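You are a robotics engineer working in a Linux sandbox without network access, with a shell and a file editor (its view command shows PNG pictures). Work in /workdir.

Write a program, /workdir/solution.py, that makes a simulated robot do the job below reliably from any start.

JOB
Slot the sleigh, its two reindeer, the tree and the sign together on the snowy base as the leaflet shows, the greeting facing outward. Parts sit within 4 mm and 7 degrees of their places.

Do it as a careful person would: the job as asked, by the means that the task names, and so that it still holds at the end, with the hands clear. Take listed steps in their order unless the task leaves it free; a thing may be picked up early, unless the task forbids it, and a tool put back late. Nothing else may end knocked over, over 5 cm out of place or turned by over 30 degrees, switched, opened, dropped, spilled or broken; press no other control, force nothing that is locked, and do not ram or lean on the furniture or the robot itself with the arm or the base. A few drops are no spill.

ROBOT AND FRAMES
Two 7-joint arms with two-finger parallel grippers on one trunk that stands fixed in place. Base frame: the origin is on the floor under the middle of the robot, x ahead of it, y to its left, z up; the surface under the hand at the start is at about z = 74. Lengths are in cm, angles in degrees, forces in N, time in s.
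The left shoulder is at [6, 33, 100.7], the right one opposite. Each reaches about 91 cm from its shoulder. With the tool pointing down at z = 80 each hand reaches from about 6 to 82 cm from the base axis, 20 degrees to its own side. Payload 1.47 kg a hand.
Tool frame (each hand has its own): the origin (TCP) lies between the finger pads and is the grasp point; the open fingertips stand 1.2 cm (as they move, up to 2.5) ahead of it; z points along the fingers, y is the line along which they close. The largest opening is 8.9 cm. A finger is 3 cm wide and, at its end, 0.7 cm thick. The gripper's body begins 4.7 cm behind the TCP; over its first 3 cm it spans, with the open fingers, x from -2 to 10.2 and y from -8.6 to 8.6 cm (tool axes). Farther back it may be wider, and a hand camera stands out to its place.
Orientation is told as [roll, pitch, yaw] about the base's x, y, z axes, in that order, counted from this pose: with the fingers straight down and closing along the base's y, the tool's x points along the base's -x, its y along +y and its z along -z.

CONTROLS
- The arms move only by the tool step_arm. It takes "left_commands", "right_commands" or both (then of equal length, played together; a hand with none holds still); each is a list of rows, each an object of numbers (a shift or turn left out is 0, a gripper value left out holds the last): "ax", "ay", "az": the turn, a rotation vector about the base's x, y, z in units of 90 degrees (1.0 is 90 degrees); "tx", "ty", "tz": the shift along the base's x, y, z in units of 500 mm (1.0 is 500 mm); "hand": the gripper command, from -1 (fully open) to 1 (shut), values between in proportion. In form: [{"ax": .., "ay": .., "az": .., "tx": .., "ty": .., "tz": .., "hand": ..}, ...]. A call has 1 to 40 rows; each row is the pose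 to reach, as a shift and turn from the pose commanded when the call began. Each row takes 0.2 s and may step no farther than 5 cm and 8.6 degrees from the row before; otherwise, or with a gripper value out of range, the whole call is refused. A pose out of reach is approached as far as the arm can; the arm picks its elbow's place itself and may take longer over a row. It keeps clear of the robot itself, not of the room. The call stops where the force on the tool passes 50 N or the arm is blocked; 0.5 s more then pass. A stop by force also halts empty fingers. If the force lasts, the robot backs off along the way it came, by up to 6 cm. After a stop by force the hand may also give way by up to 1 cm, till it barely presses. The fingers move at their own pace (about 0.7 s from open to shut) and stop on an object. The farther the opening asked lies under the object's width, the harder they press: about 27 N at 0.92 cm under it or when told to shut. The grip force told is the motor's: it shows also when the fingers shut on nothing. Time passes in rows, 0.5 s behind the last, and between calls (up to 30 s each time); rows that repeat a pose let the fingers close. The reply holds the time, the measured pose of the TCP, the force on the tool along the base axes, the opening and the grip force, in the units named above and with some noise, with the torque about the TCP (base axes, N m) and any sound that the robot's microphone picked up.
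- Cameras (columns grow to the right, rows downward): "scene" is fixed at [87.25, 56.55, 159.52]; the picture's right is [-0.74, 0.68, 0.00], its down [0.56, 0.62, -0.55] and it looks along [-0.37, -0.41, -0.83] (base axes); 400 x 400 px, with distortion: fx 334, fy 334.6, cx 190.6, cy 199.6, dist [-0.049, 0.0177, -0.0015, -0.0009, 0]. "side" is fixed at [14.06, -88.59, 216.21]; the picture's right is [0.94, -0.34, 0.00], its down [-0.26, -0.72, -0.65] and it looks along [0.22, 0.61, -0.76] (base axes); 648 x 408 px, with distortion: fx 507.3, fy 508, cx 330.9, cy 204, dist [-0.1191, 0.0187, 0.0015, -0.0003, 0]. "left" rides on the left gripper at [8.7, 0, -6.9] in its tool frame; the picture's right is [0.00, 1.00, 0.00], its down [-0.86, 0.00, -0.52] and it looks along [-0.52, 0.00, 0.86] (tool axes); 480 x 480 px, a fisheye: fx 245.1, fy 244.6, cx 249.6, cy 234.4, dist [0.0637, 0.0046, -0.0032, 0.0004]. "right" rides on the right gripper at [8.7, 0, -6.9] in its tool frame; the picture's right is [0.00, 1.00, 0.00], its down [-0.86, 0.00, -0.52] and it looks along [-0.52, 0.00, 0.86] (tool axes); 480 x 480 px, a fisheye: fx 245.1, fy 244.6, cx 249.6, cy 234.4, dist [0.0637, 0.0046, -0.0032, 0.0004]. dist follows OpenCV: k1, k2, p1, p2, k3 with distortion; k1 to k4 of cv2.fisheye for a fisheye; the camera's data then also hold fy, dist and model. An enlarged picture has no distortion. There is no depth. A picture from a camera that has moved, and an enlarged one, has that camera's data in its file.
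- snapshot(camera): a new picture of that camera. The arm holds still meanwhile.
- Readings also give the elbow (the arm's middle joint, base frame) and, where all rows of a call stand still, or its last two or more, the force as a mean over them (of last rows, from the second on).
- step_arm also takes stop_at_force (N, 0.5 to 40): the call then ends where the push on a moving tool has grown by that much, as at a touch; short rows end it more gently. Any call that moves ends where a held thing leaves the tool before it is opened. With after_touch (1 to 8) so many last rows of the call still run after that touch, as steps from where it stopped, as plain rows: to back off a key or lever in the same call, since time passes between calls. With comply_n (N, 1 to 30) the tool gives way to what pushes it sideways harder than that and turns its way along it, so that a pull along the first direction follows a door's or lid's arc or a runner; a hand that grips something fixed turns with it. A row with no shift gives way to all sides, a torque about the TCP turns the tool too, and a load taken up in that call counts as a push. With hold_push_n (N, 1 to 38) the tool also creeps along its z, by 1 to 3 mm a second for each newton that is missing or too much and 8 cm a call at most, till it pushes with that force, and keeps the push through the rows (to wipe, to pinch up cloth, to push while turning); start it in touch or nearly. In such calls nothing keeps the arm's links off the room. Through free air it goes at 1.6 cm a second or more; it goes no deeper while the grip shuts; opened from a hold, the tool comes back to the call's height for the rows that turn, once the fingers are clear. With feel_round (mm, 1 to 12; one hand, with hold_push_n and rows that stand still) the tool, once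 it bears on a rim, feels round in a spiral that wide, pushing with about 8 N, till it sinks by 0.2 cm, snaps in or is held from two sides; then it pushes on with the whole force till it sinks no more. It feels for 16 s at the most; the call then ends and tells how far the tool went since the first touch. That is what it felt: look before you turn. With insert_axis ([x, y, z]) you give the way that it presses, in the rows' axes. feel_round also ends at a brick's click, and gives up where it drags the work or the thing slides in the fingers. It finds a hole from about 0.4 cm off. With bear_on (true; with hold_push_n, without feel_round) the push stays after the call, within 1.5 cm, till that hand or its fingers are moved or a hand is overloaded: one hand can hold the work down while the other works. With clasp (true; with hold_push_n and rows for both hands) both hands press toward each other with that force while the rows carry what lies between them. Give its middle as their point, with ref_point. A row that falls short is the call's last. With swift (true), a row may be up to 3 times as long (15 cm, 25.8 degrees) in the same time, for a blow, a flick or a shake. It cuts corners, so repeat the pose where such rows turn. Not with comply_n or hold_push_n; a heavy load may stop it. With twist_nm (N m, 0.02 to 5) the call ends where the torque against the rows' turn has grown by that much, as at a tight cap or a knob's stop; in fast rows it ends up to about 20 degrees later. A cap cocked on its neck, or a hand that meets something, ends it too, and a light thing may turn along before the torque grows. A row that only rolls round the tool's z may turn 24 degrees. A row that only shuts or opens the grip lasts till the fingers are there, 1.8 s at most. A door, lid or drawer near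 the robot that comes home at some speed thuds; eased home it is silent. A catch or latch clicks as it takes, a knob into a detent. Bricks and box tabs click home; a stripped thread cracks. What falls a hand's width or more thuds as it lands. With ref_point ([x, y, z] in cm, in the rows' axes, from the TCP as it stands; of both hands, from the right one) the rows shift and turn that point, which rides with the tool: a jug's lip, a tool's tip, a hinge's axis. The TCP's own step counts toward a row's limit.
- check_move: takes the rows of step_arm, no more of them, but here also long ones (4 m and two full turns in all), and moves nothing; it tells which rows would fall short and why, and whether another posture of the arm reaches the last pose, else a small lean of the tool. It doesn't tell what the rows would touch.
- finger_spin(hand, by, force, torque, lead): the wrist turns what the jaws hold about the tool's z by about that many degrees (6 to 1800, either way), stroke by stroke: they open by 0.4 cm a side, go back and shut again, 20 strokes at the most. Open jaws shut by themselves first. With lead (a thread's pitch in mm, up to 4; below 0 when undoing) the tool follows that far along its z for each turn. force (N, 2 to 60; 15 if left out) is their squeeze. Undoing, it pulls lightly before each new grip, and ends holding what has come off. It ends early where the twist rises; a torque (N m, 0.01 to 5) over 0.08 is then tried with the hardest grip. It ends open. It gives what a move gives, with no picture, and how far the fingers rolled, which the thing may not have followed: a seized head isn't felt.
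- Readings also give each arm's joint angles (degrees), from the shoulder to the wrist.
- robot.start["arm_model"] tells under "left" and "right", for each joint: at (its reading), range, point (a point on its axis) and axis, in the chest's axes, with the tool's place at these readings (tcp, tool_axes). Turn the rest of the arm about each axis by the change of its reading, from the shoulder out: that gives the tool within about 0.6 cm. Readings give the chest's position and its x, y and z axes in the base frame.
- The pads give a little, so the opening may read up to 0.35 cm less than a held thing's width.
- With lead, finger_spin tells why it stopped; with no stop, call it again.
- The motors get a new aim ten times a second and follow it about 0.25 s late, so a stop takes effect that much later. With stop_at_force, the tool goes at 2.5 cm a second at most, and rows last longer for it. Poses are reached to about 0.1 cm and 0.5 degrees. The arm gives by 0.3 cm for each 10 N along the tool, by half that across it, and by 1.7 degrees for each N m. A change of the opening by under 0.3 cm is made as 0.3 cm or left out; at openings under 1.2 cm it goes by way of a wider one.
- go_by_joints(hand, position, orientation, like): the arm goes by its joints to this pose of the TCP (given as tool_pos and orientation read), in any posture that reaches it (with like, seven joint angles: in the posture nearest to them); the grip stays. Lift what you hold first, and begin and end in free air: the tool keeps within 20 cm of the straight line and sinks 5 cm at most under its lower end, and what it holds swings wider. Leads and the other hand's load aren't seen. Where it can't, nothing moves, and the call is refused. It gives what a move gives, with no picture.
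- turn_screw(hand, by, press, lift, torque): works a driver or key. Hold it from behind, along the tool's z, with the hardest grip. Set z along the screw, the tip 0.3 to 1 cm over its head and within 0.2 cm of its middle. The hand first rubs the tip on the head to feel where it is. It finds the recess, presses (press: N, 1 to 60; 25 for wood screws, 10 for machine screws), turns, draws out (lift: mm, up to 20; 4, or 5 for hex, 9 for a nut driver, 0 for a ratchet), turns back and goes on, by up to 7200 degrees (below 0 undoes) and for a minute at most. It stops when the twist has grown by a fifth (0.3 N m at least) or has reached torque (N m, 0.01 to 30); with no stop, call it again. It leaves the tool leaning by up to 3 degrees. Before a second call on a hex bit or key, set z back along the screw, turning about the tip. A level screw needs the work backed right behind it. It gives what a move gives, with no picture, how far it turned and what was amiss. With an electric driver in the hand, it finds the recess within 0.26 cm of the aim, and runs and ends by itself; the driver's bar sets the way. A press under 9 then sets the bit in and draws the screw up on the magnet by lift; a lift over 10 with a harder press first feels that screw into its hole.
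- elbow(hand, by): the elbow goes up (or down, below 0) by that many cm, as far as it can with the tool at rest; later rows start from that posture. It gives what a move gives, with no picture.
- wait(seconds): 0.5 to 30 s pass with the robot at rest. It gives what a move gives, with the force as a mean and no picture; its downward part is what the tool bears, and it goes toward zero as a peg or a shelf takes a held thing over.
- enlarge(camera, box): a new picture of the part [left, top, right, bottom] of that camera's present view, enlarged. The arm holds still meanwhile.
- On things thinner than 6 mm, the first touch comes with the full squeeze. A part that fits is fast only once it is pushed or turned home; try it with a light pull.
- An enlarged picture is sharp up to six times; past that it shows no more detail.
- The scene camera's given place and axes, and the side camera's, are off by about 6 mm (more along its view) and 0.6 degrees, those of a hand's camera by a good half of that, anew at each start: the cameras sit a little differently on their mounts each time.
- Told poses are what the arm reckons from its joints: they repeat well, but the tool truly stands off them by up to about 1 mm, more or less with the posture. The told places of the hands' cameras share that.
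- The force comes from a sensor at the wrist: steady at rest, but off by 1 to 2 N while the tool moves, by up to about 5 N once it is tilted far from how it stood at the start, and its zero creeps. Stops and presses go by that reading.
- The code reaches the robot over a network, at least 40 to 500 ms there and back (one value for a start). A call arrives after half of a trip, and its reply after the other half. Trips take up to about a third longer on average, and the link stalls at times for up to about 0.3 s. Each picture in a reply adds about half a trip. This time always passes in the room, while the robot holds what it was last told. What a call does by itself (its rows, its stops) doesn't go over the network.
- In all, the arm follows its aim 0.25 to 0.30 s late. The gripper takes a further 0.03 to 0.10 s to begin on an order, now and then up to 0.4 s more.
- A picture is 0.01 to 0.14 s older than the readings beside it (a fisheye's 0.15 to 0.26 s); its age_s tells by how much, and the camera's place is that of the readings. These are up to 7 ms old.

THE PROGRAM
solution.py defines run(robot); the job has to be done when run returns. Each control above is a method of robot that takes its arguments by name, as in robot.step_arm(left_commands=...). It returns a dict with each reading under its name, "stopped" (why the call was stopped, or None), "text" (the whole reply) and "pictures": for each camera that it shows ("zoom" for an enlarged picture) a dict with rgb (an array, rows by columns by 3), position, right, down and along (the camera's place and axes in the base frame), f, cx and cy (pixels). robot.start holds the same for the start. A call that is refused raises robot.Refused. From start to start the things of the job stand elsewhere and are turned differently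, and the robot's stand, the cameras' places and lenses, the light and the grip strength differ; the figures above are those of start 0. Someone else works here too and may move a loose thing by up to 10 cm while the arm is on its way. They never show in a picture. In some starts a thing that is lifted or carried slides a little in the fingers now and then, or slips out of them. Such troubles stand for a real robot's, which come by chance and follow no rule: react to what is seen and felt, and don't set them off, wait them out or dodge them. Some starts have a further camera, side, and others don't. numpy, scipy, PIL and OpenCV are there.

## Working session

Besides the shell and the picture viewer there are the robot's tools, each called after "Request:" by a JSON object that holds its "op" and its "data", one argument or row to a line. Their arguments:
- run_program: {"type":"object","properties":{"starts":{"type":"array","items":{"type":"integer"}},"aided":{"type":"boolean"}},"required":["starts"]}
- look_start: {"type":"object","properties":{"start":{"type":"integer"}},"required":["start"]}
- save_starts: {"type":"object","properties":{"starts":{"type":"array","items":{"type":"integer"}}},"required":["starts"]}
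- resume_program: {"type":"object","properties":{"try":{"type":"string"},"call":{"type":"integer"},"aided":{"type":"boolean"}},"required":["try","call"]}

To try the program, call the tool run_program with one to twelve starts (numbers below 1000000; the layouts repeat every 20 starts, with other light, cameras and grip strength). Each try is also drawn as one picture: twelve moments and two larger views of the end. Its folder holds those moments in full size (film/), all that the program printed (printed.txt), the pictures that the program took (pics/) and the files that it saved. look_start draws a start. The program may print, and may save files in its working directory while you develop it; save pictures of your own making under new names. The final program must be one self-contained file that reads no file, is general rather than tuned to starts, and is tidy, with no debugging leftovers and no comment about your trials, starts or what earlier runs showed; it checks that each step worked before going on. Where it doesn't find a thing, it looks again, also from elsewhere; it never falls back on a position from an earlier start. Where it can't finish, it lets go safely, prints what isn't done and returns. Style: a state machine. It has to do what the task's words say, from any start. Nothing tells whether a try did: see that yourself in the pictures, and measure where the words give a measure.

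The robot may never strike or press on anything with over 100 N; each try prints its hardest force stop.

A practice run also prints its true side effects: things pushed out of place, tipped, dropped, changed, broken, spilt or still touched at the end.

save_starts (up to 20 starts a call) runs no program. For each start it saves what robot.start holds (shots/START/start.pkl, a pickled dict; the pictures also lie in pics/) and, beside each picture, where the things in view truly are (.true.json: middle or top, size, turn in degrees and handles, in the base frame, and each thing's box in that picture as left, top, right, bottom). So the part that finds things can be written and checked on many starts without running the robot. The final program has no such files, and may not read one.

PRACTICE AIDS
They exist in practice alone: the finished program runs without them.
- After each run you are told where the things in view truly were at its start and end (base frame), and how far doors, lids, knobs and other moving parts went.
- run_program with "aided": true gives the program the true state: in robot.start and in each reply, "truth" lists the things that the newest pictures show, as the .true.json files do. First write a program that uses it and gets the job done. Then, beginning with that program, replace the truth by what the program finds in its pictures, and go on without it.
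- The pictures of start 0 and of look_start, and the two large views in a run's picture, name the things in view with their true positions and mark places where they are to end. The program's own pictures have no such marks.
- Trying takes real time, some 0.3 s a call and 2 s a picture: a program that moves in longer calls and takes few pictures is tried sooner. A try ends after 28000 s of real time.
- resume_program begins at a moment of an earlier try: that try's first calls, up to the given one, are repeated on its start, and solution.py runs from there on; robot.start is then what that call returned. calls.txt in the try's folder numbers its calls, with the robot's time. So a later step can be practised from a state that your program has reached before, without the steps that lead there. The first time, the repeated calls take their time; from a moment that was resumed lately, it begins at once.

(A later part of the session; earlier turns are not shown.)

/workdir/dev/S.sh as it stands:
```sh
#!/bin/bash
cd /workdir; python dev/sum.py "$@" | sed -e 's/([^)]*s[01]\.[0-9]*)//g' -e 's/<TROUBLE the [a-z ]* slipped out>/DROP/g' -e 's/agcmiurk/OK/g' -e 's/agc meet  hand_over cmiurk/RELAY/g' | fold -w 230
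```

Request:
{"op": "run_program", "data": {
  "starts": [300,301,303,306,309,312,313,318,322,327,331,334]
}}

```text
start 300: the program ran to its end; ended at 1077 s after 460 calls; force stops 0; side effects: none; picture: runs/031_start300/film.png
truly, at the start (base frame, cm): snowy base middle [53.9, 12.2, 74.8], turned -1.0 degrees; sleigh wall middle [62.7, 43.4, 80.5], turned -96.0 degrees; seat bearer middle [45.7, 50.3, 76.5], turned -96.0 degrees; sleigh wall middle [67.1, 43.0, 80.5], turned -96.0 degrees; seat bearer middle [44.7, 40.4, 76.5], turned -96.0 degrees; sleigh backrest middle [54.4, 49.5, 78.1], turned -96.0 degrees; sleigh dashboard middle [53.4, 39.5, 77.3], turned -96.0 degrees; sleigh seat middle [41.2, -14.6, 76.3], turned -104.0 degrees; short tree half middle [58.8, 49.0, 79.6], turned -96.0 degrees; tall tree half middle [57.8, 39.1, 80.3], turned -96.0 degrees; tree star middle [48.9, 38.2, 77.2], turned -96.0 degrees; greeting sign middle [50.0, 48.9, 76.8], turned -96.0 degrees; reindeer body middle [57.5, -15.0, 77.9], turned -104.0 degrees; reindeer leg piece middle [49.7, -9.6, 78.2], turned -104.0 degrees; reindeer leg piece middle [48.0, -16.4, 78.2], turned -104.0 degrees; antler piece middle [53.0, -14.5, 77.6], turned -104.0 degrees
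truly, at the end (base frame, cm): snowy base middle [43.5, 6.5, 74.8], turned 1.0 degrees; sleigh wall middle [41.5, 9.0, 79.9], turned 1.0 degrees; seat bearer middle [39.1, 6.5, 78.9], turned -89.0 degrees; sleigh wall middle [41.5, 4.0, 79.9], turned 1.0 degrees; seat bearer middle [43.1, 6.5, 78.9], turned -89.0 degrees; sleigh backrest middle [36.1, 6.4, 82.1], turned -89.0 degrees; sleigh dashboard middle [45.9, 6.5, 80.6], turned -89.0 degrees; sleigh seat middle [41.1, 6.5, 79.8], turned 1.0 degrees; short tree half middle [28.2, 7.7, 79.0], turned -179.0 degrees; tall tree half middle [28.2, 7.7, 80.6], turned -89.0 degrees; tree star middle [28.2, 7.7, 85.3], turned -179.0 degrees; greeting sign middle [41.4, 0.8, 76.2], turned 1.0 degrees; reindeer body middle [56.8, 3.7, 81.1], turned 1.0 degrees; reindeer leg piece middle [54.2, 3.6, 77.6], turned -89.0 degrees; reindeer leg piece middle [57.4, 3.7, 77.6], turned -89.0 degrees; antler piece middle [59.2, 3.7, 84.3], turned -89.0 degrees
All parts are in place.

start 301: the program ran to its end; ended at 972 s after 430 calls; force stops 0; side effects: none; picture: runs/031_start301/film.png
truly, at the start (base frame, cm): snowy base middle [51.8, -11.7, 74.8], turned 22.0 degrees; sleigh wall middle [56.8, 23.1, 80.5], turned -73.0 degrees; seat bearer middle [38.5, 22.8, 76.5], turned -73.0 degrees; sleigh wall middle [61.0, 24.4, 80.5], turned -73.0 degrees; seat bearer middle [41.4, 13.2, 76.5], turned -73.0 degrees; sleigh backrest middle [46.9, 25.4, 78.1], turned -73.0 degrees; sleigh dashboard middle [49.8, 15.8, 77.3], turned -73.0 degrees; sleigh seat middle [55.5, -40.9, 76.3], turned -89.0 degrees; short tree half middle [51.1, 26.7, 79.6], turned -73.0 degrees; tall tree half middle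 [54.1, 17.2, 80.3], turned -73.0 degrees; tree star middle [46.2, 12.8, 77.2], turned -73.0 degrees; greeting sign middle [43.0, 23.1, 76.8], turned -73.0 degrees; reindeer body middle [71.4, -37.0, 77.9], turned -89.0 degrees; reindeer leg piece middle [62.5, -33.8, 78.2], turned -89.0 degrees; reindeer leg piece middle [62.6, -40.8, 78.2], turned -89.0 degrees; antler piece middle [67.0, -37.7, 77.6], turned -89.0 degrees
truly, at the end (base frame, cm): snowy base middle [51.7, -11.7, 74.8], turned 22.0 degrees; sleigh wall middle [48.9, -10.1, 79.9], turned 22.0 degrees; seat bearer middle [47.6, -13.3, 78.9], turned -68.0 degrees; sleigh wall middle [50.7, -14.8, 79.9], turned 22.0 degrees; seat bearer middle [51.3, -11.8, 78.9], turned -68.0 degrees; sleigh backrest middle [44.8, -14.4, 82.1], turned -68.0 degrees; sleigh dashboard middle [53.9, -10.8, 80.6], turned -68.0 degrees; sleigh seat middle [49.4, -12.6, 79.8], turned 22.0 degrees; short tree half middle [37.1, -16.0, 79.0], turned -159.0 degrees; tall tree half middle [37.1, -16.0, 80.6], turned -69.0 degrees; tree star middle [37.0, -16.1, 85.3], turned -158.0 degrees; greeting sign middle [51.7, -17.8, 76.2], turned 22.0 degrees; reindeer body middle [65.1, -9.5, 81.1], turned 22.0 degrees; reindeer leg piece middle [62.7, -10.5, 77.6], turned -68.0 degrees; reindeer leg piece middle [65.7, -9.3, 77.6], turned -68.0 degrees; antler piece middle [67.3, -8.7, 84.3], turned -68.0 degrees
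All parts are in place.

start 303: the program ran to its end; ended at 1392 s after 582 calls; force stops 0; side effects: none; picture: runs/031_start303/film.png
truly, at the start (base frame, cm): snowy base middle [61.8, 0.8, 74.8], turned -44.0 degrees; sleigh wall middle [65.7, 32.5, 80.5], turned -91.0 degrees; seat bearer middle [48.2, 38.1, 76.5], turned -91.0 degrees; sleigh wall middle [70.1, 32.4, 80.5], turned -91.0 degrees; seat bearer middle [48.0, 28.1, 76.5], turned -91.0 degrees; sleigh backrest middle [57.0, 37.9, 78.1], turned -91.0 degrees; sleigh dashboard middle [56.8, 27.9, 77.3], turned -91.0 degrees; sleigh seat middle [48.6, -33.5, 76.3], turned -87.0 degrees; short tree half middle [61.4, 37.8, 79.6], turned -91.0 degrees; tall tree half middle [61.2, 27.8, 80.3], turned -91.0 degrees; tree star middle [52.4, 26.2, 77.2], turned -91.0 degrees; greeting sign middle [52.6, 37.0, 76.8], turned -91.0 degrees; reindeer body middle [64.3, -29.0, 77.9], turned -87.0 degrees; reindeer leg piece middle [55.3, -26.1, 78.2], turned -87.0 degrees; reindeer leg piece middle [55.7, -33.1, 78.2], turned -87.0 degrees; antler piece middle [59.9, -29.9, 77.6], turned -87.0 degrees
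truly, at the end (base frame, cm): snowy base middle [49.9, 3.4, 74.8], turned -43.0 degrees; sleigh wall middle [50.1, 6.6, 79.9], turned -43.0 degrees; seat bearer middle [46.6, 6.4, 78.9], turned -133.0 degrees; sleigh wall middle [46.7, 2.9, 79.9], turned -43.0 degrees; seat bearer middle [49.6, 3.7, 78.9], turned -133.0 degrees; sleigh backrest middle [44.4, 8.5, 82.1], turned -133.0 degrees; sleigh dashboard middle [51.6, 1.8, 80.6], turned -133.0 degrees; sleigh seat middle [48.1, 5.0, 79.8], turned -43.0 degrees; short tree half middle [39.7, 14.8, 79.0], turned -43.0 degrees; tall tree half middle [39.7, 14.8, 80.7], turned -133.0 degrees; tree star middle [39.7, 14.8, 85.3], turned -43.0 degrees; greeting sign middle [44.4, 0.7, 76.2], turned -43.0 degrees; reindeer body middle [57.6, -7.8, 81.1], turned -43.0 degrees; reindeer leg piece middle [55.7, -6.1, 77.6], turned -133.0 degrees; reindeer leg piece middle [58.1, -8.2, 77.6], turned -133.0 degrees; antler piece middle [59.4, -9.4, 84.3], turned 48.0 degrees
Trouble: the leg slipped out
Trouble: the antlers slipped out
Trouble: the antlers slipped out
All parts are in place.

start 306: the program ran to its end; ended at 1107 s after 532 calls; force stops 0; side effects: none; picture: runs/031_start306/film.png
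truly, at the start (base frame, cm): snowy base middle [65.3, 6.0, 74.8], turned -162.0 degrees; sleigh wall middle [75.8, 44.6, 80.5], turned -78.0 degrees; seat bearer middle [57.5, 46.0, 76.5], turned -78.0 degrees; sleigh wall middle [80.1, 45.5, 80.5], turned -78.0 degrees; seat bearer middle [59.6, 36.3, 76.5], turned -78.0 degrees; sleigh backrest middle [66.1, 47.9, 78.1], turned -78.0 degrees; sleigh dashboard middle [68.2, 38.1, 77.3], turned -78.0 degrees; sleigh seat middle [57.9, -25.8, 76.3], turned -71.0 degrees; short tree half middle [70.4, 48.8, 79.6], turned -78.0 degrees; tall tree half middle [72.5, 39.0, 80.3], turned -78.0 degrees; tree star middle [64.2, 35.4, 77.2], turned -78.0 degrees; greeting sign middle [62.0, 46.0, 76.8], turned -78.0 degrees; reindeer body middle [71.8, -17.2, 77.9], turned -71.0 degrees; reindeer leg piece middle [62.3, -16.9, 78.2], turned -71.0 degrees; reindeer leg piece middle [64.6, -23.5, 78.2], turned -71.0 degrees; antler piece middle [67.8, -19.2, 77.6], turned -71.0 degrees
truly, at the end (base frame, cm): snowy base middle [54.5, 10.3, 74.8], turned -166.0 degrees; sleigh wall middle [57.1, 8.4, 79.9], turned -166.0 degrees; seat bearer middle [58.8, 11.4, 78.9], turned -76.0 degrees; sleigh wall middle [55.9, 13.2, 79.9], turned -166.0 degrees; seat bearer middle [54.9, 10.4, 78.9], turned -76.0 degrees; sleigh backrest middle [61.7, 12.1, 82.1], turned -76.0 degrees; sleigh dashboard middle [52.2, 9.7, 80.6], turned -76.0 degrees; sleigh seat middle [56.9, 10.9, 79.8], turned 14.0 degrees; short tree half middle [69.6, 12.6, 79.0], turned -166.0 degrees; tall tree half middle [69.6, 12.6, 80.6], turned -76.0 degrees; tree star middle [69.6, 12.6, 85.3], turned -166.0 degrees; greeting sign middle [55.3, 16.3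, 76.2], turned -166.0 degrees; reindeer body middle [41.0, 10.0, 81.0], turned -166.0 degrees; reindeer leg piece middle [43.4, 10.6, 77.6], turned -76.0 degrees; reindeer leg piece middle [40.3, 9.8, 77.6], turned -76.0 degrees; antler piece middle [38.7, 9.4, 84.3], turned -76.0 degrees
All parts are in place.

start 309: the program ran to its end; ended at 1605 s after 670 calls; force stops 0; side effects: none; picture: runs/031_start309/film.png
truly, at the start (base frame, cm): snowy base middle [59.3, 12.9, 74.8], turned 19.0 degrees; sleigh wall middle [65.2, 48.4, 80.5], turned -58.0 degrees; seat bearer middle [47.5, 43.6, 76.5], turned -58.0 degrees; sleigh wall middle [69.0, 50.7, 80.5], turned -58.0 degrees; seat bearer middle [52.8, 35.1, 76.5], turned -58.0 degrees; sleigh backrest middle [55.0, 48.2, 78.1], turned -58.0 degrees; sleigh dashboard middle [60.3, 39.7, 77.3], turned -58.0 degrees; sleigh seat middle [59.7, -19.5, 76.3], turned -93.0 degrees; short tree half middle [58.7, 50.5, 79.6], turned -58.0 degrees; tall tree half middle [64.0, 42.0, 80.3], turned -58.0 degrees; tree star middle [57.5, 35.8, 77.2], turned -58.0 degrees; greeting sign middle [51.8, 45.0, 76.8], turned -58.0 degrees; reindeer body middle [75.8, -16.7, 77.9], turned -93.0 degrees; reindeer leg piece middle [67.2, -12.8, 78.2], turned -93.0 degrees; reindeer leg piece middle [66.8, -19.8, 78.2], turned -93.0 degrees; antler piece middle [71.4, -17.1, 77.6], turned -93.0 degrees
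truly, at the end (base frame, cm): snowy base middle [47.7, 0.9, 74.8], turned -1.0 degrees; sleigh wall middle [45.7, 3.4, 79.9], turned -1.0 degrees; seat bearer middle [43.3, 1.0, 78.9], turned -91.0 degrees; sleigh wall middle [45.6, -1.6, 79.9], turned -1.0 degrees; seat bearer middle [47.3, 0.9, 78.9], turned -91.0 degrees; sleigh backrest middle [40.3, 1.0, 82.1], turned -91.0 degrees; sleigh dashboard middle [50.0, 0.9, 80.6], turned -91.0 degrees; sleigh seat middle [45.3, 1.0, 79.8], turned 0.0 degrees; short tree half middle [32.5, 2.5, 79.0], turned 179.0 degrees; tall tree half middle [32.5, 2.5, 80.6], turned -91.0 degrees; tree star middle [32.5, 2.5, 85.3], turned -1.0 degrees; greeting sign middle [45.4, -4.8, 76.2], turned -1.0 degrees; reindeer body middle [60.9, -2.2, 81.1], turned -1.0 degrees; reindeer leg piece middle [58.3, -2.2, 77.6], turned -91.0 degrees; reindeer leg piece middle [61.5, -2.2, 77.6], turned -91.0 degrees; antler piece middle [63.3, -2.3, 84.3], turned -91.0 degrees
Trouble: the bearer slipped out
Trouble: the leg slipped out
Trouble: the fingers did not close on the body
Trouble: the short tree slipped out
Trouble: the star slipped out
All parts are in place.

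start 312: the program ran to its end; ended at 2159 s after 835 calls; force stops 1, the hardest at 50 N; side effects: none; picture: runs/031_start312/film.png
truly, at the start (base frame, cm): snowy base middle [61.0, 14.1, 74.8], turned 96.0 degrees; sleigh wall middle [66.0, 48.5, 80.5], turned -80.0 degrees; seat bearer middle [47.8, 50.5, 76.5], turned -80.0 degrees; sleigh wall middle [70.4, 49.3, 80.5], turned -80.0 degrees; seat bearer middle [49.6, 40.6, 76.5], turned -80.0 degrees; sleigh backrest middle [56.4, 52.0, 78.1], turned -80.0 degrees; sleigh dashboard middle [58.2, 42.2, 77.3], turned -80.0 degrees; sleigh seat middle [56.3, -18.6, 76.3], turned -93.0 degrees; short tree half middle [60.8, 52.8, 79.6], turned -80.0 degrees; tall tree half middle [62.6, 43.0, 80.3], turned -80.0 degrees; tree star middle [54.2, 39.6, 77.2], turned -80.0 degrees; greeting sign middle [52.3, 50.3, 76.8], turned -80.0 degrees; reindeer body middle [72.4, -15.7, 77.9], turned -93.0 degrees; reindeer leg piece middle [63.7, -11.9, 78.2], turned -93.0 degrees; reindeer leg piece middle [63.4, -18.9, 78.2], turned -93.0 degrees; antler piece middle [67.9, -16.1, 77.6], turned -93.0 degrees
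truly, at the end (base frame, cm): snowy base middle [41.8, 11.1, 74.8], turned 109.0 degrees; sleigh wall middle [40.0, 8.4, 79.9], turned 109.0 degrees; seat bearer middle [43.2, 7.0, 78.9], turned -161.0 degrees; sleigh wall middle [44.8, 10.0, 79.9], turned 109.0 degrees; seat bearer middle [41.9, 10.7, 78.9], turned -161.0 degrees; sleigh backrest middle [44.1, 4.1, 82.1], turned 19.0 degrees; sleigh dashboard middle [41.0, 13.4, 80.6], turned -161.0 degrees; sleigh seat middle [57.3, 23.5, 74.1], turned -71.0 degrees; short tree half middle [45.2, -3.7, 79.0], turned -71.0 degrees; tall tree half middle [45.2, -3.7, 80.6], turned -161.0 degrees; tree star middle [45.3, -3.7, 85.3], turned -72.0 degrees; greeting sign middle [47.9, 10.8, 76.2], turned 109.0 degrees; reindeer body middle [40.4, 24.6, 81.1], turned 109.0 degrees; reindeer leg piece middle [41.2, 22.2, 77.6], turned 19.0 degrees; reindeer leg piece middle [40.2, 25.2, 77.6], turned 18.0 degrees; antler piece middle [39.6, 26.9, 84.3], turned 19.0 degrees
Not done: seat

start 313: the program ran to its end; ended at 864 s after 451 calls; force stops 0; side effects: none; picture: runs/031_start313/film.png
truly, at the start (base frame, cm): snowy base middle [59.1, 16.1, 74.8], turned -180.0 degrees; sleigh wall middle [70.2, 38.3, 80.5], turned -122.0 degrees; seat bearer middle [58.1, 52.2, 76.5], turned -122.0 degrees; sleigh wall middle [73.9, 36.0, 80.5], turned -122.0 degrees; seat bearer middle [52.8, 43.7, 76.5], turned -122.0 degrees; sleigh backrest middle [65.6, 47.4, 78.1], turned -122.0 degrees; sleigh dashboard middle [60.2, 39.0, 77.3], turned -122.0 degrees; sleigh seat middle [50.0, -14.0, 76.3], turned -56.0 degrees; short tree half middle [69.3, 45.1, 79.6], turned -122.0 degrees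; tall tree half middle [63.9, 36.6, 80.3], turned -122.0 degrees; tree star middle [55.5, 39.9, 77.2], turned -122.0 degrees; greeting sign middle [61.3, 49.0, 76.8], turned -122.0 degrees; reindeer body middle [61.2, -2.2, 77.9], turned -56.0 degrees; reindeer leg piece middle [52.0, -4.3, 78.2], turned -56.0 degrees; reindeer leg piece middle [55.9, -10.1, 78.2], turned -56.0 degrees; antler piece middle [57.9, -5.2, 77.6], turned -56.0 degrees
truly, at the end (base frame, cm): snowy base middle [53.1, 16.2, 74.8], turned 179.0 degrees; sleigh wall middle [55.0, 13.7, 79.9], turned 179.0 degrees; seat bearer middle [57.4, 16.1, 78.9], turned -91.0 degrees; sleigh wall middle [55.1, 18.7, 79.9], turned 179.0 degrees; seat bearer middle [53.4, 16.2, 78.9], turned -91.0 degrees; sleigh backrest middle [60.4, 16.1, 82.1], turned -91.0 degrees; sleigh dashboard middle [50.6, 16.3, 80.6], turned -91.0 degrees; sleigh seat middle [55.4, 16.2, 79.8], turned -1.0 degrees; short tree half middle [68.2, 14.5, 79.0], turned 179.0 degrees; tall tree half middle [68.2, 14.5, 80.6], turned -91.0 degrees; tree star middle [68.2, 14.5, 85.3], turned 179.0 degrees; greeting sign middle [55.4, 21.9, 76.2], turned 178.0 degrees; reindeer body middle [39.9, 19.5, 81.1], turned 179.0 degrees; reindeer leg piece middle [42.4, 19.5, 77.6], turned -91.0 degrees; reindeer leg piece middle [39.2, 19.5, 77.6], turned -91.0 degrees; antler piece middle [37.5, 19.5, 84.3], turned -91.0 degrees
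All parts are in place.

start 318: the program ran to its end; ended at 1023 s after 463 calls; force stops 0; side effects: none; picture: runs/031_start318/film.png
truly, at the start (base frame, cm): snowy base middle [47.2, 11.9, 74.8], turned -127.0 degrees; sleigh wall middle [69.0, 45.4, 80.5], turned -91.0 degrees; seat bearer middle [51.5, 50.9, 76.5], turned -91.0 degrees; sleigh wall middle [73.4, 45.3, 80.5], turned -91.0 degrees; seat bearer middle [51.3, 40.9, 76.5], turned -91.0 degrees; sleigh backrest middle [60.3, 50.7, 78.1], turned -91.0 degrees; sleigh dashboard middle [60.1, 40.7, 77.3], turned -91.0 degrees; sleigh seat middle [51.7, -22.5, 76.3], turned -84.0 degrees; short tree half middle [64.7, 50.6, 79.6], turned -91.0 degrees; tall tree half middle [64.5, 40.6, 80.3], turned -91.0 degrees; tree star middle [55.6, 39.0, 77.2], turned -91.0 degrees; greeting sign middle [55.9, 49.8, 76.8], turned -91.0 degrees; reindeer body middle [67.0, -17.1, 77.9], turned -84.0 degrees; reindeer leg piece middle [57.9, -14.7, 78.2], turned -84.0 degrees; reindeer leg piece middle [58.7, -21.7, 78.2], turned -84.0 degrees; antler piece middle [62.8, -18.2, 77.6], turned -84.0 degrees
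truly, at the end (base frame, cm): snowy base middle [47.1, 11.9, 74.8], turned -127.0 degrees; sleigh wall middle [50.3, 12.0, 79.9], turned -127.0 degrees; seat bearer middle [49.7, 15.4, 78.9], turned 144.0 degrees; sleigh wall middle [46.3, 15.0, 79.9], turned -126.0 degrees; seat bearer middle [47.3, 12.2, 78.9], turned 144.0 degrees; sleigh backrest middle [51.5, 17.8, 82.1], turned 144.0 degrees; sleigh dashboard middle [45.7, 9.9, 80.6], turned 144.0 degrees; sleigh seat middle [48.5, 13.9, 79.8], turned -126.0 degrees; short tree half middle [57.3, 23.3, 79.0], turned -127.0 degrees; tall tree half middle [57.3, 23.3, 80.6], turned -37.0 degrees; tree star middle [57.3, 23.2, 85.3], turned -127.0 degrees; greeting sign middle [43.8, 17.0, 76.2], turned -126.0 degrees; reindeer body middle [36.8, 3.0, 81.1], turned -126.0 degrees; reindeer leg piece middle [38.3, 5.1, 77.6], turned -36.0 degrees; reindeer leg piece middle [36.4, 2.5, 77.6], turned -37.0 degrees; antler piece middle [35.4, 1.1, 84.3], turned -37.0 degrees
Trouble: the bearer slipped out
Trouble: stopped in row 1 (left hand): the held thing left the tool; the commanded pose is now the measured one
Trouble: the short tree slipped out
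All parts are in place.

start 322: the program ran to its end; ended at 1371 s after 604 calls; force stops 0; side effects: none; picture: runs/031_start322/film.png
truly, at the start (base frame, cm): snowy base middle [60.6, 12.4, 74.8], turned 11.0 degrees; sleigh wall middle [71.5, 48.9, 80.5], turned -89.0 degrees; seat bearer middle [53.8, 53.9, 76.5], turned -89.0 degrees; sleigh wall middle [75.9, 49.0, 80.5], turned -89.0 degrees; seat bearer middle [53.9, 43.9, 76.5], turned -89.0 degrees; sleigh backrest middle [62.6, 54.0, 78.1], turned -89.0 degrees; sleigh dashboard middle [62.7, 44.0, 77.3], turned -89.0 degrees; sleigh seat middle [51.8, -15.6, 76.3], turned -100.0 degrees; short tree half middle [67.0, 54.0, 79.6], turned -89.0 degrees; tall tree half middle [67.1, 44.0, 80.3], turned -89.0 degrees; tree star middle [58.4, 42.1, 77.2], turned -89.0 degrees; greeting sign middle [58.2, 52.9, 76.8], turned -89.0 degrees; reindeer body middle [68.1, -14.8, 77.9], turned -100.0 degrees; reindeer leg piece middle [60.0, -9.9, 78.2], turned -100.0 degrees; reindeer leg piece middle [58.8, -16.8, 78.2], turned -100.0 degrees; antler piece middle [63.6, -14.6, 77.6], turned -100.0 degrees
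truly, at the end (base frame, cm): snowy base middle [46.7, 5.0, 74.8], turned -8.0 degrees; sleigh wall middle [45.0, 7.7, 79.9], turned -8.0 degrees; seat bearer middle [42.3, 5.6, 78.9], turned -98.0 degrees; sleigh wall middle [44.3, 2.8, 79.9], turned -8.0 degrees; seat bearer middle [46.2, 5.0, 78.9], turned -98.0 degrees; sleigh backrest middle [39.3, 6.0, 82.1], turned -98.0 degrees; sleigh dashboard middle [49.0, 4.6, 80.6], turned -98.0 degrees; sleigh seat middle [44.2, 5.3, 79.8], turned -8.0 degrees; short tree half middle [31.8, 8.4, 79.0], turned 172.0 degrees; tall tree half middle [31.8, 8.4, 80.6], turned -98.0 degrees; tree star middle [31.8, 8.4, 85.3], turned 172.0 degrees; greeting sign middle [43.7, -0.4, 76.2], turned -8.0 degrees; reindeer body middle [59.4, 0.1, 81.1], turned -8.0 degrees; reindeer leg piece middle [56.9, 0.5, 77.6], turned -98.0 degrees; reindeer leg piece middle [60.0, 0.1, 77.6], turned -98.0 degrees; antler piece middle [61.8, -0.2, 84.3], turned -98.0 degrees
Trouble: the seat slipped out
Trouble: the leg slipped out
Trouble: the body slipped out
Trouble: the star slipped out
All parts are in place.

start 327: the program ran to its end; ended at 1048 s after 441 calls; force stops 0; side effects: none; picture: runs/031_start327/film.png
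truly, at the start (base frame, cm): snowy base middle [51.3, 0.7, 74.8], turned 17.0 degrees; sleigh wall middle [65.8, 30.0, 80.5], turned -99.0 degrees; seat bearer middle [49.2, 37.8, 76.5], turned -99.0 degrees; sleigh wall middle [70.2, 29.3, 80.5], turned -99.0 degrees; seat bearer middle [47.7, 27.9, 76.5], turned -99.0 degrees; sleigh backrest middle [57.9, 36.5, 78.1], turned -99.0 degrees; sleigh dashboard middle [56.4, 26.6, 77.3], turned -99.0 degrees; sleigh seat middle [51.6, -33.5, 76.3], turned -82.0 degrees; short tree half middle [62.3, 35.8, 79.6], turned -99.0 degrees; tall tree half middle [60.7, 25.9, 80.3], turned -99.0 degrees; tree star middle [51.7, 25.5, 77.2], turned -99.0 degrees; greeting sign middle [53.4, 36.1, 76.8], turned -99.0 degrees; reindeer body middle [66.8, -27.7, 77.9], turned -82.0 degrees; reindeer leg piece middle [57.6, -25.6, 78.2], turned -82.0 degrees; reindeer leg piece middle [58.6, -32.5, 78.2], turned -82.0 degrees; antler piece middle [62.6, -28.9, 77.6], turned -82.0 degrees
truly, at the end (base frame, cm): snowy base middle [47.6, -1.8, 74.8], turned 18.0 degrees; sleigh wall middle [44.9, -0.1, 79.9], turned 18.0 degrees; seat bearer middle [43.4, -3.2, 78.9], turned -72.0 degrees; sleigh wall middle [46.4, -4.8, 79.9], turned 18.0 degrees; seat bearer middle [47.2, -2.0, 78.9], turned -72.0 degrees; sleigh backrest middle [40.6, -4.1, 82.1], turned -72.0 degrees; sleigh dashboard middle [49.9, -1.1, 80.6], turned -72.0 degrees; sleigh seat middle [45.3, -2.6, 79.8], turned 18.0 degrees; short tree half middle [32.7, -5.2, 79.0], turned -162.0 degrees; tall tree half middle [32.8, -5.2, 80.6], turned -72.0 degrees; tree star middle [32.8, -5.2, 85.3], turned -162.0 degrees; greeting sign middle [47.3, -7.9, 76.2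], turned 18.0 degrees; reindeer body middle [61.2, -0.5, 81.1], turned 18.0 degrees; reindeer leg piece middle [58.7, -1.3, 77.6], turned -72.0 degrees; reindeer leg piece middle [61.8, -0.3, 77.6], turned -72.0 degrees; antler piece middle [63.4, 0.2, 84.3], turned -72.0 degrees
All parts are in place.

start 331: the program ran to its end; ended at 1803 s after 726 calls; force stops 0; side effects: none; picture: runs/031_start331/film.png
truly, at the start (base frame, cm): snowy base middle [58.5, 8.0, 74.8], turned 27.0 degrees; sleigh wall middle [73.8, 37.7, 80.5], turned -84.0 degrees; seat bearer middle [55.7, 41.1, 76.5], turned -84.0 degrees; sleigh wall middle [78.1, 38.2, 80.5], turned -84.0 degrees; seat bearer middle [56.7, 31.2, 76.5], turned -84.0 degrees; sleigh backrest middle [64.5, 42.0, 78.1], turned -84.0 degrees; sleigh dashboard middle [65.5, 32.1, 77.3], turned -84.0 degrees; sleigh seat middle [58.6, -26.4, 76.3], turned -88.0 degrees; short tree half middle [68.9, 42.5, 79.6], turned -84.0 degrees; tall tree half middle [69.9, 32.5, 80.3], turned -84.0 degrees; tree star middle [61.3, 29.9, 77.2], turned -84.0 degrees; greeting sign middle [60.2, 40.6, 76.8], turned -84.0 degrees; reindeer body middle [74.4, -22.2, 77.9], turned -88.0 degrees; reindeer leg piece middle [65.5, -19.2, 78.2], turned -88.0 degrees; reindeer leg piece middle [65.7, -26.2, 78.2], turned -88.0 degrees; antler piece middle [70.0, -23.1, 77.6], turned -88.0 degrees
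truly, at the end (base frame, cm): snowy base middle [48.0, -3.8, 74.8], turned 29.0 degrees; sleigh wall middle [45.1, -2.6, 79.9], turned 29.0 degrees; seat bearer middle [44.2, -5.9, 78.9], turned -61.0 degrees; sleigh wall middle [47.5, -7.0, 79.9], turned 29.0 degrees; seat bearer middle [47.7, -4.0, 78.9], turned -61.0 degrees; sleigh backrest middle [41.6, -7.4, 82.1], turned -61.0 degrees; sleigh dashboard middle [50.2, -2.7, 80.6], turned -61.0 degrees; sleigh seat middle [46.0, -4.9, 79.8], turned 29.0 degrees; short tree half middle [34.0, -9.9, 79.0], turned -151.0 degrees; tall tree half middle [34.0, -9.9, 80.6], turned 119.0 degrees; tree star middle [34.0, -9.9, 85.3], turned -151.0 degrees; greeting sign middle [48.8, -9.9, 76.2], turned 29.0 degrees; reindeer body middle [61.1, -0.1, 81.1], turned 29.0 degrees; reindeer leg piece middle [58.9, -1.3, 77.6], turned -61.0 degrees; reindeer leg piece middle [61.7, 0.2, 77.6], turned -61.0 degrees; antler piece middle [63.2, 1.1, 84.3], turned -61.0 degrees
Trouble: the leg slipped out
Trouble: the short tree slipped out
Trouble: the tall tree slipped out
All parts are in place.

start 334: the program ran to its end; ended at 1010 s after 463 calls; force stops 0; side effects: none; picture: runs/031_start334/film.png
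truly, at the start (base frame, cm): snowy base middle [55.4, -6.2, 74.8], turned 147.0 degrees; sleigh wall middle [63.7, 27.3, 80.5], turned -90.0 degrees; seat bearer middle [46.0, 32.4, 76.5], turned -90.0 degrees; sleigh wall middle [68.1, 27.3, 80.5], turned -90.0 degrees; seat bearer middle [46.1, 22.4, 76.5], turned -90.0 degrees; sleigh backrest middle [54.8, 32.4, 78.1], turned -90.0 degrees; sleigh dashboard middle [54.9, 22.4, 77.3], turned -90.0 degrees; sleigh seat middle [56.2, -39.5, 76.3], turned -89.0 degrees; short tree half middle [59.2, 32.5, 79.6], turned -90.0 degrees; tall tree half middle [59.3, 22.5, 80.3], turned -90.0 degrees; tree star middle [50.5, 20.6, 77.2], turned -90.0 degrees; greeting sign middle [50.4, 31.4, 76.8], turned -90.0 degrees; reindeer body middle [72.0, -35.4, 77.9], turned -89.0 degrees; reindeer leg piece middle [63.1, -32.3, 78.2], turned -89.0 degrees; reindeer leg piece middle [63.3, -39.3, 78.2], turned -89.0 degrees; antler piece middle [67.6, -36.2, 77.6], turned -89.0 degrees
truly, at the end (base frame, cm): snowy base middle [47.0, 0.5, 74.8], turned 145.0 degrees; sleigh wall middle [47.3, -2.7, 79.9], turned 145.0 degrees; seat bearer middle [50.7, -1.9, 78.9], turned -124.0 degrees; sleigh wall middle [50.1, 1.5, 79.9], turned 145.0 degrees; seat bearer middle [47.4, 0.3, 78.9], turned -124.0 degrees; sleigh backrest middle [53.1, -3.6, 82.1], turned -124.0 degrees; sleigh dashboard middle [45.1, 1.9, 80.6], turned -124.0 degrees; sleigh seat middle [49.0, -0.8, 79.8], turned -34.0 degrees; short tree half middle [58.7, -9.2, 79.0], turned 146.0 degrees; tall tree half middle [58.7, -9.2, 80.6], turned -124.0 degrees; tree star middle [58.8, -9.2, 85.3], turned -34.0 degrees; greeting sign middle [52.0, 4.0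, 76.2], turned 146.0 degrees; reindeer body middle [37.8, 10.6, 81.1], turned 145.0 degrees; reindeer leg piece middle [39.9, 9.1, 77.6], turned -124.0 degrees; reindeer leg piece middle [37.3, 10.9, 77.6], turned 56.0 degrees; antler piece middle [35.9, 11.9, 84.3], turned 56.0 degrees
All parts are in place.
```

```bash
cd /workdir; grep -c CRASH runs/031_*/log.txt; dev/S.sh 031_start312 | sed -e 's/\[[a-z ]* [-0-9. ]* s[01]\.[0-9]*\]//g' | cut -c1-1500 | head -120; ls runs | tail -15
```

```text
runs/031_start300/log.txt:0
runs/031_start301/log.txt:0
runs/031_start303/log.txt:0
runs/031_start306/log.txt:0
runs/031_start309/log.txt:0
runs/031_start312/log.txt:0
runs/031_start313/log.txt:0
runs/031_start318/log.txt:0
runs/031_start322/log.txt:0
runs/031_start327/log.txt:0
runs/031_start331/log.txt:0
runs/031_start334/log.txt:0
031_start312  | : stretch  survey  calibrate  calibrate  | wall0:agcmiuFiurk | wall1: draw_base  | wall0:urk | wall1: draw_base  | wall0:urk... | seat4:OK.. | leg7:agcmiuiurk. | leg9:agcmiuFiurk | leg10:agcmiuFiurk. | body12: draw
_rack OK. | antle14: draw_rack OK... | sign18:agc read miurk | : inspect  | seat4: seek {[42.51 8.84 79.76] slope 0 on base} | : inspect  | seat4
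: tow  make_room  | dashb6: seek {[41.03 13.4 80.47] slope 89 on base}{right w 0.30 direct tilt 0}agc put_down  | seat4: seek {[42.37 8.85 79.66] slope 2 on base} tow  make_room  | backr5: seek {[44.11 4.12 81.97] slope 89 on base
}{left w 0.30 direct tilt 0}agc put_down  | seat4: seek {[42.34 8.88 79.7 ] slope 2 on base}{left w 5.60 direct tilt 2}agc put_down  | backr5: seek {[55.91 27.68 74.15] slope 0 on None}{left w 6.60 relay tilt 0}RELAY | dashb6: see
k {[ 36.68 -18.98 75.81] slope 89 on None}{right w 0.30 direct tilt 0}OK | seat4: seek {[60.87 13.02 74.15] slope 0 on None}{left w 4.60 relay tilt 0}agc meet  put_down  seek {[56.72 24.92 74.15] slope 0 on None}{left w 5.60 relay
 tilt 0}agc meet  put_down  seek {[56.68 24.9 74.15] slope 0 on None}{left w 4.60 relay tilt 0}agc meet  put_down  seek {[57.26 23.24 74.15] slope 0 on None}{left w 4.60 relay tilt 0}agc meet  put_down  seek {[56.18 26.65 74.15] s
lope 0 on None}{left w 4.60 relay tilt 34}agc meet  put_down  seek {[56.26 26.47 74.15] slope 0 on None}{left w 4.60 relay tilt 35}agc meet  put_down  seek {[57.22 23.48 74.15] slope 0 on None}{right w 5.60 relay tilt 34} tow  giv
e_up  recover  | : inspect  restore  restore  finish  

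030_start125
030_start126
030_start129
031_start300
031_start301
031_start303
031_start306
031_start309
031_start312
031_start313
031_start318
031_start322
031_start327
031_start331
031_start334
```

```bash
cd /workdir; ls runs/031_start312; wc runs/031_start312/log.txt; grep -n "seat4\|inspect" runs/031_start312/log.txt | cut -c1-220 | head -80
```

```text
calls.txt
film
film.png
log.txt
pics
printed.txt
solution.py
states.pkl
v001.pkl
v002.pkl
v003.pkl
v004.pkl
v005.pkl
v006.pkl
v007.pkl
v008.pkl
v009.pkl
v010.pkl
v011.pkl
v012.pkl
v013.pkl
v014.pkl
v015.pkl
v016.pkl
v017.pkl
v018.pkl
v019.pkl
v020.pkl
v021.pkl
v022.pkl
v023.pkl
v024.pkl
v025.pkl
v026.pkl
v027.pkl
v028.pkl
v029.pkl
v030.pkl
v031.pkl
v032.pkl
v033.pkl
v034.pkl
v035.pkl
v036.pkl
v037.pkl
v038.pkl
v039.pkl
v040.pkl
v041.pkl
v042.pkl
v043.pkl
v044.pkl
v045.pkl
v046.pkl
v047.pkl
v048.pkl
v049.pkl
v050.pkl
v051.pkl
v052.pkl
v053.pkl
v054.pkl
v055.pkl
v056.pkl
v057.pkl
v058.pkl
v059.pkl
v060.pkl
v061.pkl
v062.pkl
v063.pkl
v064.pkl
v065.pkl
v066.pkl
v067.pkl
v068.pkl
v069.pkl
v070.pkl
v071.pkl
v072.pkl
v073.pkl
v074.pkl
v075.pkl
v076.pkl
v077.pkl
v078.pkl
v079.pkl
v080.pkl
v081.pkl
v082.pkl
v083.pkl
v084.pkl
v085.pkl
v086.pkl
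v087.pkl
v088.pkl
v089.pkl
v090.pkl
v091.pkl
v092.pkl
v093.pkl
v094.pkl
v095.pkl
v096.pkl
v097.pkl
v098.pkl
v099.pkl
v100.pkl
v101.pkl
v102.pkl
v103.pkl
v104.pkl
v105.pkl
v106.pkl
v107.pkl
v108.pkl
v109.pkl
v110.pkl
v111.pkl
v112.pkl
v113.pkl
v114.pkl
v115.pkl
v116.pkl
v117.pkl
v118.pkl
v119.pkl
v120.pkl
v121.pkl
v122.pkl
v123.pkl
v124.pkl
v125.pkl
v126.pkl
v127.pkl
v128.pkl
v129.pkl
v130.pkl
v131.pkl
v132.pkl
v133.pkl
v134.pkl
v135.pkl
v136.pkl
v137.pkl
v138.pkl
v139.pkl
v140.pkl
v141.pkl
v142.pkl
v143.pkl
v144.pkl
v145.pkl
v146.pkl
v147.pkl
v148.pkl
v149.pkl
v150.pkl
v151.pkl
v152.pkl
v153.pkl
v154.pkl
v155.pkl
v156.pkl
v157.pkl
v158.pkl
v159.pkl
v160.pkl
v161.pkl
v162.pkl
v163.pkl
v164.pkl
v165.pkl
v166.pkl
v167.pkl
v168.pkl
v169.pkl
v170.pkl
v171.pkl
v172.pkl
v173.pkl
v174.pkl
v175.pkl
v176.pkl
v177.pkl
v178.pkl
v179.pkl
v180.pkl
v181.pkl
v182.pkl
v183.pkl
v184.pkl
v185.pkl
v186.pkl
v187.pkl
v188.pkl
v189.pkl
v190.pkl
v191.pkl
v192.pkl
v193.pkl
v194.pkl
v195.pkl
v196.pkl
v197.pkl
v198.pkl
v199.pkl
v200.pkl
v201.pkl
v202.pkl
v203.pkl
v204.pkl
v205.pkl
v206.pkl
v207.pkl
v208.pkl
v209.pkl
v210.pkl
v211.pkl
v212.pkl
v213.pkl
v214.pkl
v215.pkl
v216.pkl
v217.pkl
v218.pkl
v219.pkl
v220.pkl
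v221.pkl
v222.pkl
v223.pkl
v224.pkl
v225.pkl
v226.pkl
v227.pkl
v228.pkl
v229.pkl
v230.pkl
v231.pkl
v232.pkl
v233.pkl
v234.pkl
v235.pkl
v236.pkl
v237.pkl
v238.pkl
v239.pkl
v240.pkl
v241.pkl
v242.pkl
v243.pkl
v244.pkl
v245.pkl
v246.pkl
v247.pkl
v248.pkl
v249.pkl
v250.pkl
v251.pkl
v252.pkl
v253.pkl
v254.pkl
v255.pkl
v256.pkl
v257.pkl
v258.pkl
v259.pkl
v260.pkl
v261.pkl
v262.pkl
v263.pkl
v264.pkl
v265.pkl
v266.pkl
v267.pkl
v268.pkl
v269.pkl
v270.pkl
v271.pkl
v272.pkl
v273.pkl
v274.pkl
v275.pkl
v276.pkl
v277.pkl
v278.pkl
v279.pkl
v280.pkl
v281.pkl
v282.pkl
  1664  37479 192167 runs/031_start312/log.txt
```

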